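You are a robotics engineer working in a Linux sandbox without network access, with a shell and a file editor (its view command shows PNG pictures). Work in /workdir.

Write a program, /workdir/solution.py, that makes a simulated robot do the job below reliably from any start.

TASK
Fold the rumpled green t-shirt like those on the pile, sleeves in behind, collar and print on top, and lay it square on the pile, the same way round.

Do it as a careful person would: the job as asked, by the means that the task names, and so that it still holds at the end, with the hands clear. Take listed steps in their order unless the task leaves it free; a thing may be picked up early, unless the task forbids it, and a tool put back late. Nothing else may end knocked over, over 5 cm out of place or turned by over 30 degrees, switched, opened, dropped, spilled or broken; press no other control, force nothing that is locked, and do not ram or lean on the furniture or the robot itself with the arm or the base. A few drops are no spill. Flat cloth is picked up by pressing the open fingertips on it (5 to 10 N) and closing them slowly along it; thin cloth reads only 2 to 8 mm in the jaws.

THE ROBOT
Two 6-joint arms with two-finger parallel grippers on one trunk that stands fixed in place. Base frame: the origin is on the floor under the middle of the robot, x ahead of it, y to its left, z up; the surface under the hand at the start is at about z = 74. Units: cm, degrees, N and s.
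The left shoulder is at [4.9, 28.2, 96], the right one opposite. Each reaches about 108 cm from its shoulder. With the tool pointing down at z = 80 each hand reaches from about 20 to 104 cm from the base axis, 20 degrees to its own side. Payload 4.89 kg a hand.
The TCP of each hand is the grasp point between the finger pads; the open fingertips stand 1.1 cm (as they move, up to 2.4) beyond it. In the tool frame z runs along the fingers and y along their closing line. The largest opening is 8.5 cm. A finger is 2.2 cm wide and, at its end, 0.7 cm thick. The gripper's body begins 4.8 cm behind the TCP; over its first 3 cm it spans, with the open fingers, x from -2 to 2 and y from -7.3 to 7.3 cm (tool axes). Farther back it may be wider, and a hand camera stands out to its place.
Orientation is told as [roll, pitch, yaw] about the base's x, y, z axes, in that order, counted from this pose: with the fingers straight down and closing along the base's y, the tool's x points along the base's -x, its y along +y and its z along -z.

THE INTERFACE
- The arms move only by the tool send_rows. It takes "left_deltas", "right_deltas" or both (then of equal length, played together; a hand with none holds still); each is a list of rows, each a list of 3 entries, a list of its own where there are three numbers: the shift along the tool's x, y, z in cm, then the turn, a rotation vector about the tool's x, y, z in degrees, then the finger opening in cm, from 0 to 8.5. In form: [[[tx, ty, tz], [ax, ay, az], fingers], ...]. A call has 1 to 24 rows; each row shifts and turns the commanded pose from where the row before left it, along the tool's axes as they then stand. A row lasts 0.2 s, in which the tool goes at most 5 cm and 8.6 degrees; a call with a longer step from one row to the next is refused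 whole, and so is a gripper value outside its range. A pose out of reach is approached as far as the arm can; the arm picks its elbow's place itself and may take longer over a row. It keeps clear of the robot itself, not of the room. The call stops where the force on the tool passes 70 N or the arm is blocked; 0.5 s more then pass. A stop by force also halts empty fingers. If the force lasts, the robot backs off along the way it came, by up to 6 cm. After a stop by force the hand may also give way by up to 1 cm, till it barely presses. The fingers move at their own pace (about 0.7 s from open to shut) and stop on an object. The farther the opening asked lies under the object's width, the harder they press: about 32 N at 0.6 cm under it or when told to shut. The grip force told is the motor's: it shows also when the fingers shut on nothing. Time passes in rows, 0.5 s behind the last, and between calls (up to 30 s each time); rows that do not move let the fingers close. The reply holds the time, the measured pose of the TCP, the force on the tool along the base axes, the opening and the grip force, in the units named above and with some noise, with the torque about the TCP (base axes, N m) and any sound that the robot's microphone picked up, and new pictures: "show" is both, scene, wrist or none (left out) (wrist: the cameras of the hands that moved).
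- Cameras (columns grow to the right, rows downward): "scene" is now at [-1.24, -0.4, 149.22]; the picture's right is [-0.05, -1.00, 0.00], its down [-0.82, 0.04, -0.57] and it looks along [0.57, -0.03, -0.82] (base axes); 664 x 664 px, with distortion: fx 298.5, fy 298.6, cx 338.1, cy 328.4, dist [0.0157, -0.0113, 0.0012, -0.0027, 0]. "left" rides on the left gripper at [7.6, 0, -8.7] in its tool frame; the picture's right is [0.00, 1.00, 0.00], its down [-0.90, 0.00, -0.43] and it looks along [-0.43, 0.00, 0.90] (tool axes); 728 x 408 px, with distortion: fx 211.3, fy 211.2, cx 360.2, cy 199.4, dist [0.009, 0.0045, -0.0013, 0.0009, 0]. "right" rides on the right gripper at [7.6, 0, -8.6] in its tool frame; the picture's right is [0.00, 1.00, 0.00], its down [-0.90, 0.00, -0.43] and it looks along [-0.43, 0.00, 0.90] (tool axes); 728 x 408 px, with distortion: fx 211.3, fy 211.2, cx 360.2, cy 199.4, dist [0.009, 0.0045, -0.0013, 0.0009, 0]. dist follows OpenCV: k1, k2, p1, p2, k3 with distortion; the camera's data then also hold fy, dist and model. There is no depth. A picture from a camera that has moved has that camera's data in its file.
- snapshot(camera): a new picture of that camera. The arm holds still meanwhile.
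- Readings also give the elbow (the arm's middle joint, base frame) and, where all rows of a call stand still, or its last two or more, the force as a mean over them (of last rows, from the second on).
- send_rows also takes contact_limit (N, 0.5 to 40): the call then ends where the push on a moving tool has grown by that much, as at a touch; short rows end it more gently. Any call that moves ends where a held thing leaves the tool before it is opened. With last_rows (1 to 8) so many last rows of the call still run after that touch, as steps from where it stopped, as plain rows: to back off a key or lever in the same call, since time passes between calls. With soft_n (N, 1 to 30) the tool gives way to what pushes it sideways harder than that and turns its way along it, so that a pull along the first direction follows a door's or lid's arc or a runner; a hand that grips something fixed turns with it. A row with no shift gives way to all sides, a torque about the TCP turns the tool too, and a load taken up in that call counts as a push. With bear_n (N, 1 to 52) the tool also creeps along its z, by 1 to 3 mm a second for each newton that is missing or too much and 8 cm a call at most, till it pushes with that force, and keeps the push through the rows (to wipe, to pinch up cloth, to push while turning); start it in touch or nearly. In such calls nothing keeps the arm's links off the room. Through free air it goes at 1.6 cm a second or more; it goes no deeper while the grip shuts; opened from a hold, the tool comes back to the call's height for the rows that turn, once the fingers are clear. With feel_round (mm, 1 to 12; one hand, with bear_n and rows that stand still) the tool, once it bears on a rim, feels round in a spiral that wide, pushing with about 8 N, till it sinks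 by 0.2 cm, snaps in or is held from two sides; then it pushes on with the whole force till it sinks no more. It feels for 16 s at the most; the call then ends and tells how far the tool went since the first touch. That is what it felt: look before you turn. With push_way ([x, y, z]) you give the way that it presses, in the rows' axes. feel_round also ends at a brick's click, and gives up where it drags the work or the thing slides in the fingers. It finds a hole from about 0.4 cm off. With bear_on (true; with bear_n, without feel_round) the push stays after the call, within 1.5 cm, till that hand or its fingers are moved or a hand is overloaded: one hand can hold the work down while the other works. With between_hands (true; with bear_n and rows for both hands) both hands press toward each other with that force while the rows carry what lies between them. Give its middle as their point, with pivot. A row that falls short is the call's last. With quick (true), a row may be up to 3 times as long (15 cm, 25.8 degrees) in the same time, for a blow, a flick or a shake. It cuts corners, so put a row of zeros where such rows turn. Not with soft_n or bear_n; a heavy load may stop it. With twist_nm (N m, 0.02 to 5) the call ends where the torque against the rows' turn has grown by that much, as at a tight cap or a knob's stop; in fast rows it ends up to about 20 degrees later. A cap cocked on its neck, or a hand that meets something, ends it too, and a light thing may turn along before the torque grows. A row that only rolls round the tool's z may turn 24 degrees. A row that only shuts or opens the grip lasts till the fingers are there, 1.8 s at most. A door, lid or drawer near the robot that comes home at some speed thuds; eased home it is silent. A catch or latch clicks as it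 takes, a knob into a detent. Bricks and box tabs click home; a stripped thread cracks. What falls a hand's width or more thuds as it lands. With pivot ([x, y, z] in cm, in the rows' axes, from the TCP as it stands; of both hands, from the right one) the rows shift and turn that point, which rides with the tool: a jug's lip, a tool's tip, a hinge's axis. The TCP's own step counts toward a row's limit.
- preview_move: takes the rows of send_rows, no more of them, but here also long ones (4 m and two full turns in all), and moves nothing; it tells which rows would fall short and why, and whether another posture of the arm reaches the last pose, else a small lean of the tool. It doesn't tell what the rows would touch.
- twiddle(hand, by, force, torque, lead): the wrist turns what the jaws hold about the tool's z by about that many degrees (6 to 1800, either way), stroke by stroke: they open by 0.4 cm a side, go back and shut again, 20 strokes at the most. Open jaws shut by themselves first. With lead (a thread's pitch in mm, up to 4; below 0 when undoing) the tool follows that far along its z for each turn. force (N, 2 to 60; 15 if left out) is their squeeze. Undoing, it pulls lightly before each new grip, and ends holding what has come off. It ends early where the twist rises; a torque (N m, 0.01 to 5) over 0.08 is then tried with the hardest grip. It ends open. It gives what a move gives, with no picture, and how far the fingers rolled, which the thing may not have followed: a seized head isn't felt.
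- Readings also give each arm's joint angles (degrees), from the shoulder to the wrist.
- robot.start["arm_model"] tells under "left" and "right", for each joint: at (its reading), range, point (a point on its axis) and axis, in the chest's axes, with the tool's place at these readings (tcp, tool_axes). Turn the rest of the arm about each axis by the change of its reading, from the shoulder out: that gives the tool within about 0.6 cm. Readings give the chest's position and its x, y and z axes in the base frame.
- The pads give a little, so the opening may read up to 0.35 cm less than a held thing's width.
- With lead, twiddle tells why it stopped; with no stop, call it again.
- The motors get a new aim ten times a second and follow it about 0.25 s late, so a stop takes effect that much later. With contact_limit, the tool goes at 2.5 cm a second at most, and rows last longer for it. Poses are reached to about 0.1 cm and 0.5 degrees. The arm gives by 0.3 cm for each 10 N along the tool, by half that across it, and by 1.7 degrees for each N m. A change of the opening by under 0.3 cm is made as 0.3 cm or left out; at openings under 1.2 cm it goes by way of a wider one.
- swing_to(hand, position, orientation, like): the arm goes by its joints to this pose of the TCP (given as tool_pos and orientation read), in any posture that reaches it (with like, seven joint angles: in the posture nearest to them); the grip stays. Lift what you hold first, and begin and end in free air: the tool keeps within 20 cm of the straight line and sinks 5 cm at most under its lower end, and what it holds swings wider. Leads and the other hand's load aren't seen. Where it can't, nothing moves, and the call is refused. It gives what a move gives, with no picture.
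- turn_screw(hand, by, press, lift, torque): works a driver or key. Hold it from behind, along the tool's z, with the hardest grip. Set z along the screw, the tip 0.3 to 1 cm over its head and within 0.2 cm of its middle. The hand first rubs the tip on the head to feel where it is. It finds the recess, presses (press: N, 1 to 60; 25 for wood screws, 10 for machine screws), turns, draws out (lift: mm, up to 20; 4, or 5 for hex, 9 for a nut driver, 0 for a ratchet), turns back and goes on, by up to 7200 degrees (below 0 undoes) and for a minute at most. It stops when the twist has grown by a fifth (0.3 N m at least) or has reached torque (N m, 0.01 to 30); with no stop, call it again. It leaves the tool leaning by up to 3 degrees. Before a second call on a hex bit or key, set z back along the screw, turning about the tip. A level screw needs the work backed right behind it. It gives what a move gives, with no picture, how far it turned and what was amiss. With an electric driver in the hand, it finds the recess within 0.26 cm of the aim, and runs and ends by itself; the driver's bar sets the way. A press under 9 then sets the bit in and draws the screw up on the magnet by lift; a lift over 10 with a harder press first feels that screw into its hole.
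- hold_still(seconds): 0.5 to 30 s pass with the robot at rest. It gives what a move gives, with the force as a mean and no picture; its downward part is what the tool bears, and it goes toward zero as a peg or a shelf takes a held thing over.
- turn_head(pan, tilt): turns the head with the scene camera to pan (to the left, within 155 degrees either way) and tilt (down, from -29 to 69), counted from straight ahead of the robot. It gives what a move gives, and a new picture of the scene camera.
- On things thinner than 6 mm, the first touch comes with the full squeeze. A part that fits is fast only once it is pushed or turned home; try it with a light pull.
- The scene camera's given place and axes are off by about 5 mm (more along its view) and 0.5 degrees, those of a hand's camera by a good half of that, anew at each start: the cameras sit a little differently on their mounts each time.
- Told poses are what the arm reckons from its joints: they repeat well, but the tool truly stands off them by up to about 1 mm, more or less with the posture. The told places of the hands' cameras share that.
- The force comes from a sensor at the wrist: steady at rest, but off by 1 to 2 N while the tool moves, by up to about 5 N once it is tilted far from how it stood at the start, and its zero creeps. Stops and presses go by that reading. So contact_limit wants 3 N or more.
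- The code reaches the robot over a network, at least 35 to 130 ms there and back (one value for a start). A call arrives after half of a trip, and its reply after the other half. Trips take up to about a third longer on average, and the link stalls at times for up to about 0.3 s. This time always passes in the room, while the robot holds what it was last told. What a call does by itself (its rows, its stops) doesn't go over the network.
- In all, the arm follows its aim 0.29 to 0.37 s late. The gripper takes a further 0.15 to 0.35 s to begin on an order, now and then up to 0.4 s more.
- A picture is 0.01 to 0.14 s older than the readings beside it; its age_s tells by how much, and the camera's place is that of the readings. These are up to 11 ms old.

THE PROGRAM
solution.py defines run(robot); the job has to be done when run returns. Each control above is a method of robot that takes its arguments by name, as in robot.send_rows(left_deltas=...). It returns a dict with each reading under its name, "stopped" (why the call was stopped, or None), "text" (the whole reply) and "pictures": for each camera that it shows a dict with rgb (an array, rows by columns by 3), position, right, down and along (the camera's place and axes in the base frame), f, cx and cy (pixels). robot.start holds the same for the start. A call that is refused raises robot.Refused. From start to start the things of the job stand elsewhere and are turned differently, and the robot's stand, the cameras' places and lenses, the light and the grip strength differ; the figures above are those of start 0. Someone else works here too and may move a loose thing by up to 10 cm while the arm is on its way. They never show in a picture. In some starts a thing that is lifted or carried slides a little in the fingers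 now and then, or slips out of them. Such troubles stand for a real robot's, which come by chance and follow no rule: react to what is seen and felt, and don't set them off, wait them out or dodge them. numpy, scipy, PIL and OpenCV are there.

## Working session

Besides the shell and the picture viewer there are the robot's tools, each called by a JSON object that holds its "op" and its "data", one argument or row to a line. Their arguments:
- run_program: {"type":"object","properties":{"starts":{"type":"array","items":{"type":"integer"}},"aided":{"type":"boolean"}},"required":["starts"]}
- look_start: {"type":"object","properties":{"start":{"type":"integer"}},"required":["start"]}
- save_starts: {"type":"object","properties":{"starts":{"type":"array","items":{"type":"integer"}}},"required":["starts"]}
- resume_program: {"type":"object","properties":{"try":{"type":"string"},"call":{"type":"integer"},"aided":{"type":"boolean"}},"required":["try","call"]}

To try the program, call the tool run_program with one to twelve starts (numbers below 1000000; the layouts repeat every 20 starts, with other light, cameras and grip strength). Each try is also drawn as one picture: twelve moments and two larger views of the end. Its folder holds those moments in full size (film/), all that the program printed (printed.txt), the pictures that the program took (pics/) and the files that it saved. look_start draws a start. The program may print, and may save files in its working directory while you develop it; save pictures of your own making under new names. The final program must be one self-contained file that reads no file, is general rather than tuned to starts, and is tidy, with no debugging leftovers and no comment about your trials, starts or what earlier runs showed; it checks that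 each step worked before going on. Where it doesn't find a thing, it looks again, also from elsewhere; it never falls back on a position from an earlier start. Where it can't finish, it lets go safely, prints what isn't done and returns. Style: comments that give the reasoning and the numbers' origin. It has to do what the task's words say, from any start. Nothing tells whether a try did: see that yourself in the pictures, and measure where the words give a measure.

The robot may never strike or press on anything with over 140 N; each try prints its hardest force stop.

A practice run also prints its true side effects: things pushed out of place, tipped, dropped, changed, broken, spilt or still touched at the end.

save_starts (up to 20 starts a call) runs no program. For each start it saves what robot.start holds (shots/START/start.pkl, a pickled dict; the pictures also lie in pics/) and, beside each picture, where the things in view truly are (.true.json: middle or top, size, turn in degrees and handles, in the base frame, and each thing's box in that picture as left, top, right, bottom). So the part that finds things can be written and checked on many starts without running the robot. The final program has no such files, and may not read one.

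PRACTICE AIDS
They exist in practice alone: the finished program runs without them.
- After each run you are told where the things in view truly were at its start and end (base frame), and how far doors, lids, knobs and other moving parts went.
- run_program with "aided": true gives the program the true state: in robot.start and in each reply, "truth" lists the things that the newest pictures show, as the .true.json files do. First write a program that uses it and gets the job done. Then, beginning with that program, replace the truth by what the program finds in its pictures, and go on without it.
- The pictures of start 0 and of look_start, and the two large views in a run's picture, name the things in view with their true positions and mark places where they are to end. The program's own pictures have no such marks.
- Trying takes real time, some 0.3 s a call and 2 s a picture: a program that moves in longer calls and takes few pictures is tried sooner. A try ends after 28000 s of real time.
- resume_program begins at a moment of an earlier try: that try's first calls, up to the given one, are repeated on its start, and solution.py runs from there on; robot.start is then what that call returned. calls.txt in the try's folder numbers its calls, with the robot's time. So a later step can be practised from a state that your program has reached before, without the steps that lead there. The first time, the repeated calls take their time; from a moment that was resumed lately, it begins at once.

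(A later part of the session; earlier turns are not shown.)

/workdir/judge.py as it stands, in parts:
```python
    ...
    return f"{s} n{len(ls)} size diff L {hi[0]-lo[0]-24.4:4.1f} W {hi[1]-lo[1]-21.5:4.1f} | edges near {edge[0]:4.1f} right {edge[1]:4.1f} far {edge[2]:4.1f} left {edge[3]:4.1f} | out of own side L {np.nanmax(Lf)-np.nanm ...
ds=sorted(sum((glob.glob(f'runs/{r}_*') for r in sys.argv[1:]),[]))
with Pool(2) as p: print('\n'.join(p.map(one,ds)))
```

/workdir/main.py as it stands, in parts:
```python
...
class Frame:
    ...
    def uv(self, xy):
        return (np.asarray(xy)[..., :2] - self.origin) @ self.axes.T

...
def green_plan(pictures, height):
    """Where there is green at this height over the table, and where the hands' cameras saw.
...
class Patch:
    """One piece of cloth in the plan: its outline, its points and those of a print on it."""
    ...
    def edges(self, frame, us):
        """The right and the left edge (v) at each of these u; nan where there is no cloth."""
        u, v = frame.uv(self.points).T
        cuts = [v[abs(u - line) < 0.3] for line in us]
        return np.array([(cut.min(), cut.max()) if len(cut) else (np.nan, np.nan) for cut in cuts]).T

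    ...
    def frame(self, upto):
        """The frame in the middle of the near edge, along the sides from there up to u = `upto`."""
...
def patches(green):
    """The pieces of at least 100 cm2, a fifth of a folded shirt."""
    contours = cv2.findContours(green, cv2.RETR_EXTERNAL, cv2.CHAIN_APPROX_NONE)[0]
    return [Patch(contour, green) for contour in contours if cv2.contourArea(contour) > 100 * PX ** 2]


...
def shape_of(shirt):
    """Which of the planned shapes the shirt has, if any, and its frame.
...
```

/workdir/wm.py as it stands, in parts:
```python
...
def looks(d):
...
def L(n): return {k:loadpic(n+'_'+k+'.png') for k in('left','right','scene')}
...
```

View /workdir/v/ends.png

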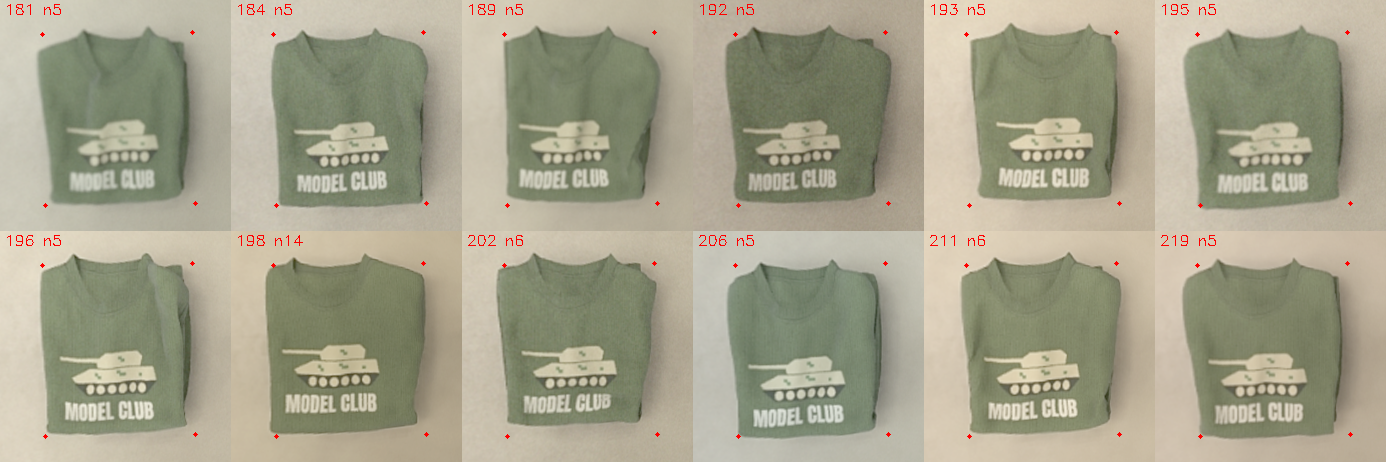

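View /workdir/v/a.png

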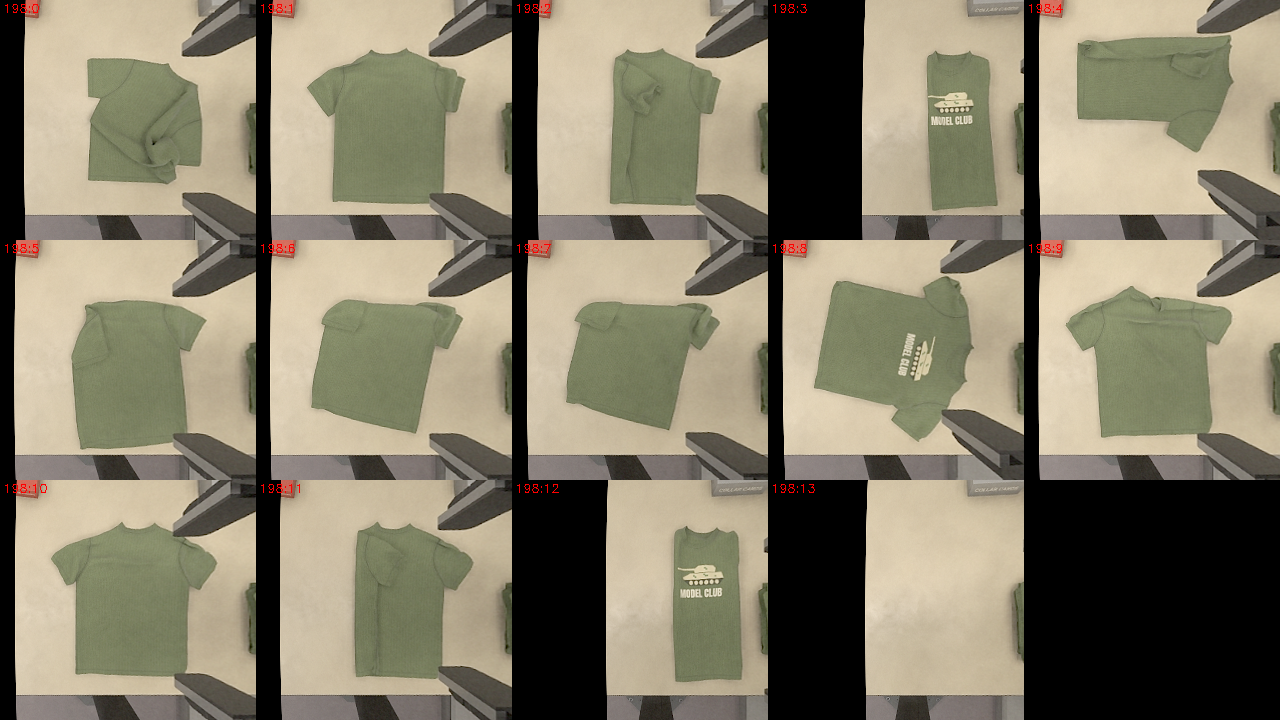

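```bash
cd /workdir && python - <<'E'
from wm import *
exec(open('main.py').read())
ls=looks('runs/034_start198')
p=min(patches(green_plan(L(ls[3]),.4)[0]),key=lambda p:math.dist(p.middle,(55,-14)))
f=p.frame(25); r,l=p.edges(f,np.arange(2.,42)); g=p.frame(42)
print(shape_of(p)[0],'angle',round(f.angle,1),'len',f.uv(p.points)[:,0].max().round(1),'W',(l-r).min().round(1),(l-r).max().round(1),'print off',g.uv(p.print)[:,1].mean().round(1),'face_up',p.face_up)
E
grep -l "Looking again" runs/03[34]_*/printed.txt; grep -n -E "open\(|truth|imwrite|pickle|json|import " solution.py; awk 'length>120' solution.py | wc -l; md5sum solution.py
```

```text
None angle 3.3 len 48.8 W 18.1 19.3 print off 1.3 face_up False
14:import math
16:import cv2
17:import numpy as np
18:from scipy.spatial.transform import Rotation
0
1fa26eef13874790019a5731e048eae7  solution.py
```

```bash
cd /workdir && cat > fu.py <<'E'
import sys,glob
from wm import *
exec(open('main.py').read())
from multiprocessing import Pool
def one(a):
    d,k=a; P=L(looks(d)[k]); g=green_plan(P,.4)[0]
    cs=[c for c in cv2.findContours(g,cv2.RETR_EXTERNAL,cv2.CHAIN_APPROX_NONE)[0] if cv2.contourArea(c)>2500]
    c=max(cs,key=cv2.contourArea); p=Patch(c,g); f=p.frame(42); r,l=p.edges(f,np.arange(2.,42))
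    filled=cv2.drawContours(np.zeros_like(g),[c],-1,1,-1)
    return d[5:],round(np.sum(filled>g)/25),round(len(p.print)/25),round(float(np.nanmedian(l-r)),1),round(float(np.nanmin(l-r)),1),round(float(f.uv(p.print)[:,1].mean()),1) if len(p.print) else None
ds=[(d,3) for r in('030','031','033','034') for d in sorted(glob.glob(f'runs/{r}_*'))]+[('runs/034_start198',12)]
with Pool(2) as p: A=p.map(one,ds)
for a in sorted(A,key=lambda a:a[1])[:12]: print(a)
print('holes median',np.median([a[1] for a in A]),'W',np.percentile([a[3] for a in A],[0,5,50,95,100]))
E
python fu.py
```

```text
('034_start198', 18, 91, 18.8, 18.0, 1.3)
('030_start112', 86, 86, 18.2, 17.2, -1.0)
('030_start119', 91, 91, 18.8, 18.4, -0.3)
('033_start168', 91, 91, 19.0, 17.6, -0.1)
('030_start117', 92, 92, 19.0, 18.2, -1.1)
('033_start163', 92, 92, 19.1, 18.0, -0.6)
('033_start166', 92, 93, 19.8, 19.0, -0.2)
('031_start108', 93, 93, 19.6, 18.6, -0.7)
('033_start167', 93, 93, 18.1, 16.7, -0.6)
('031_start111', 94, 94, 19.1, 17.9, -0.4)
('031_start122', 94, 94, 19.4, 18.8, -0.4)
('033_start171', 94, 94, 19.8, 19.0, -0.5)
holes median 98.0 W [18.1  18.34 19.6  20.52 21.2 ]
```

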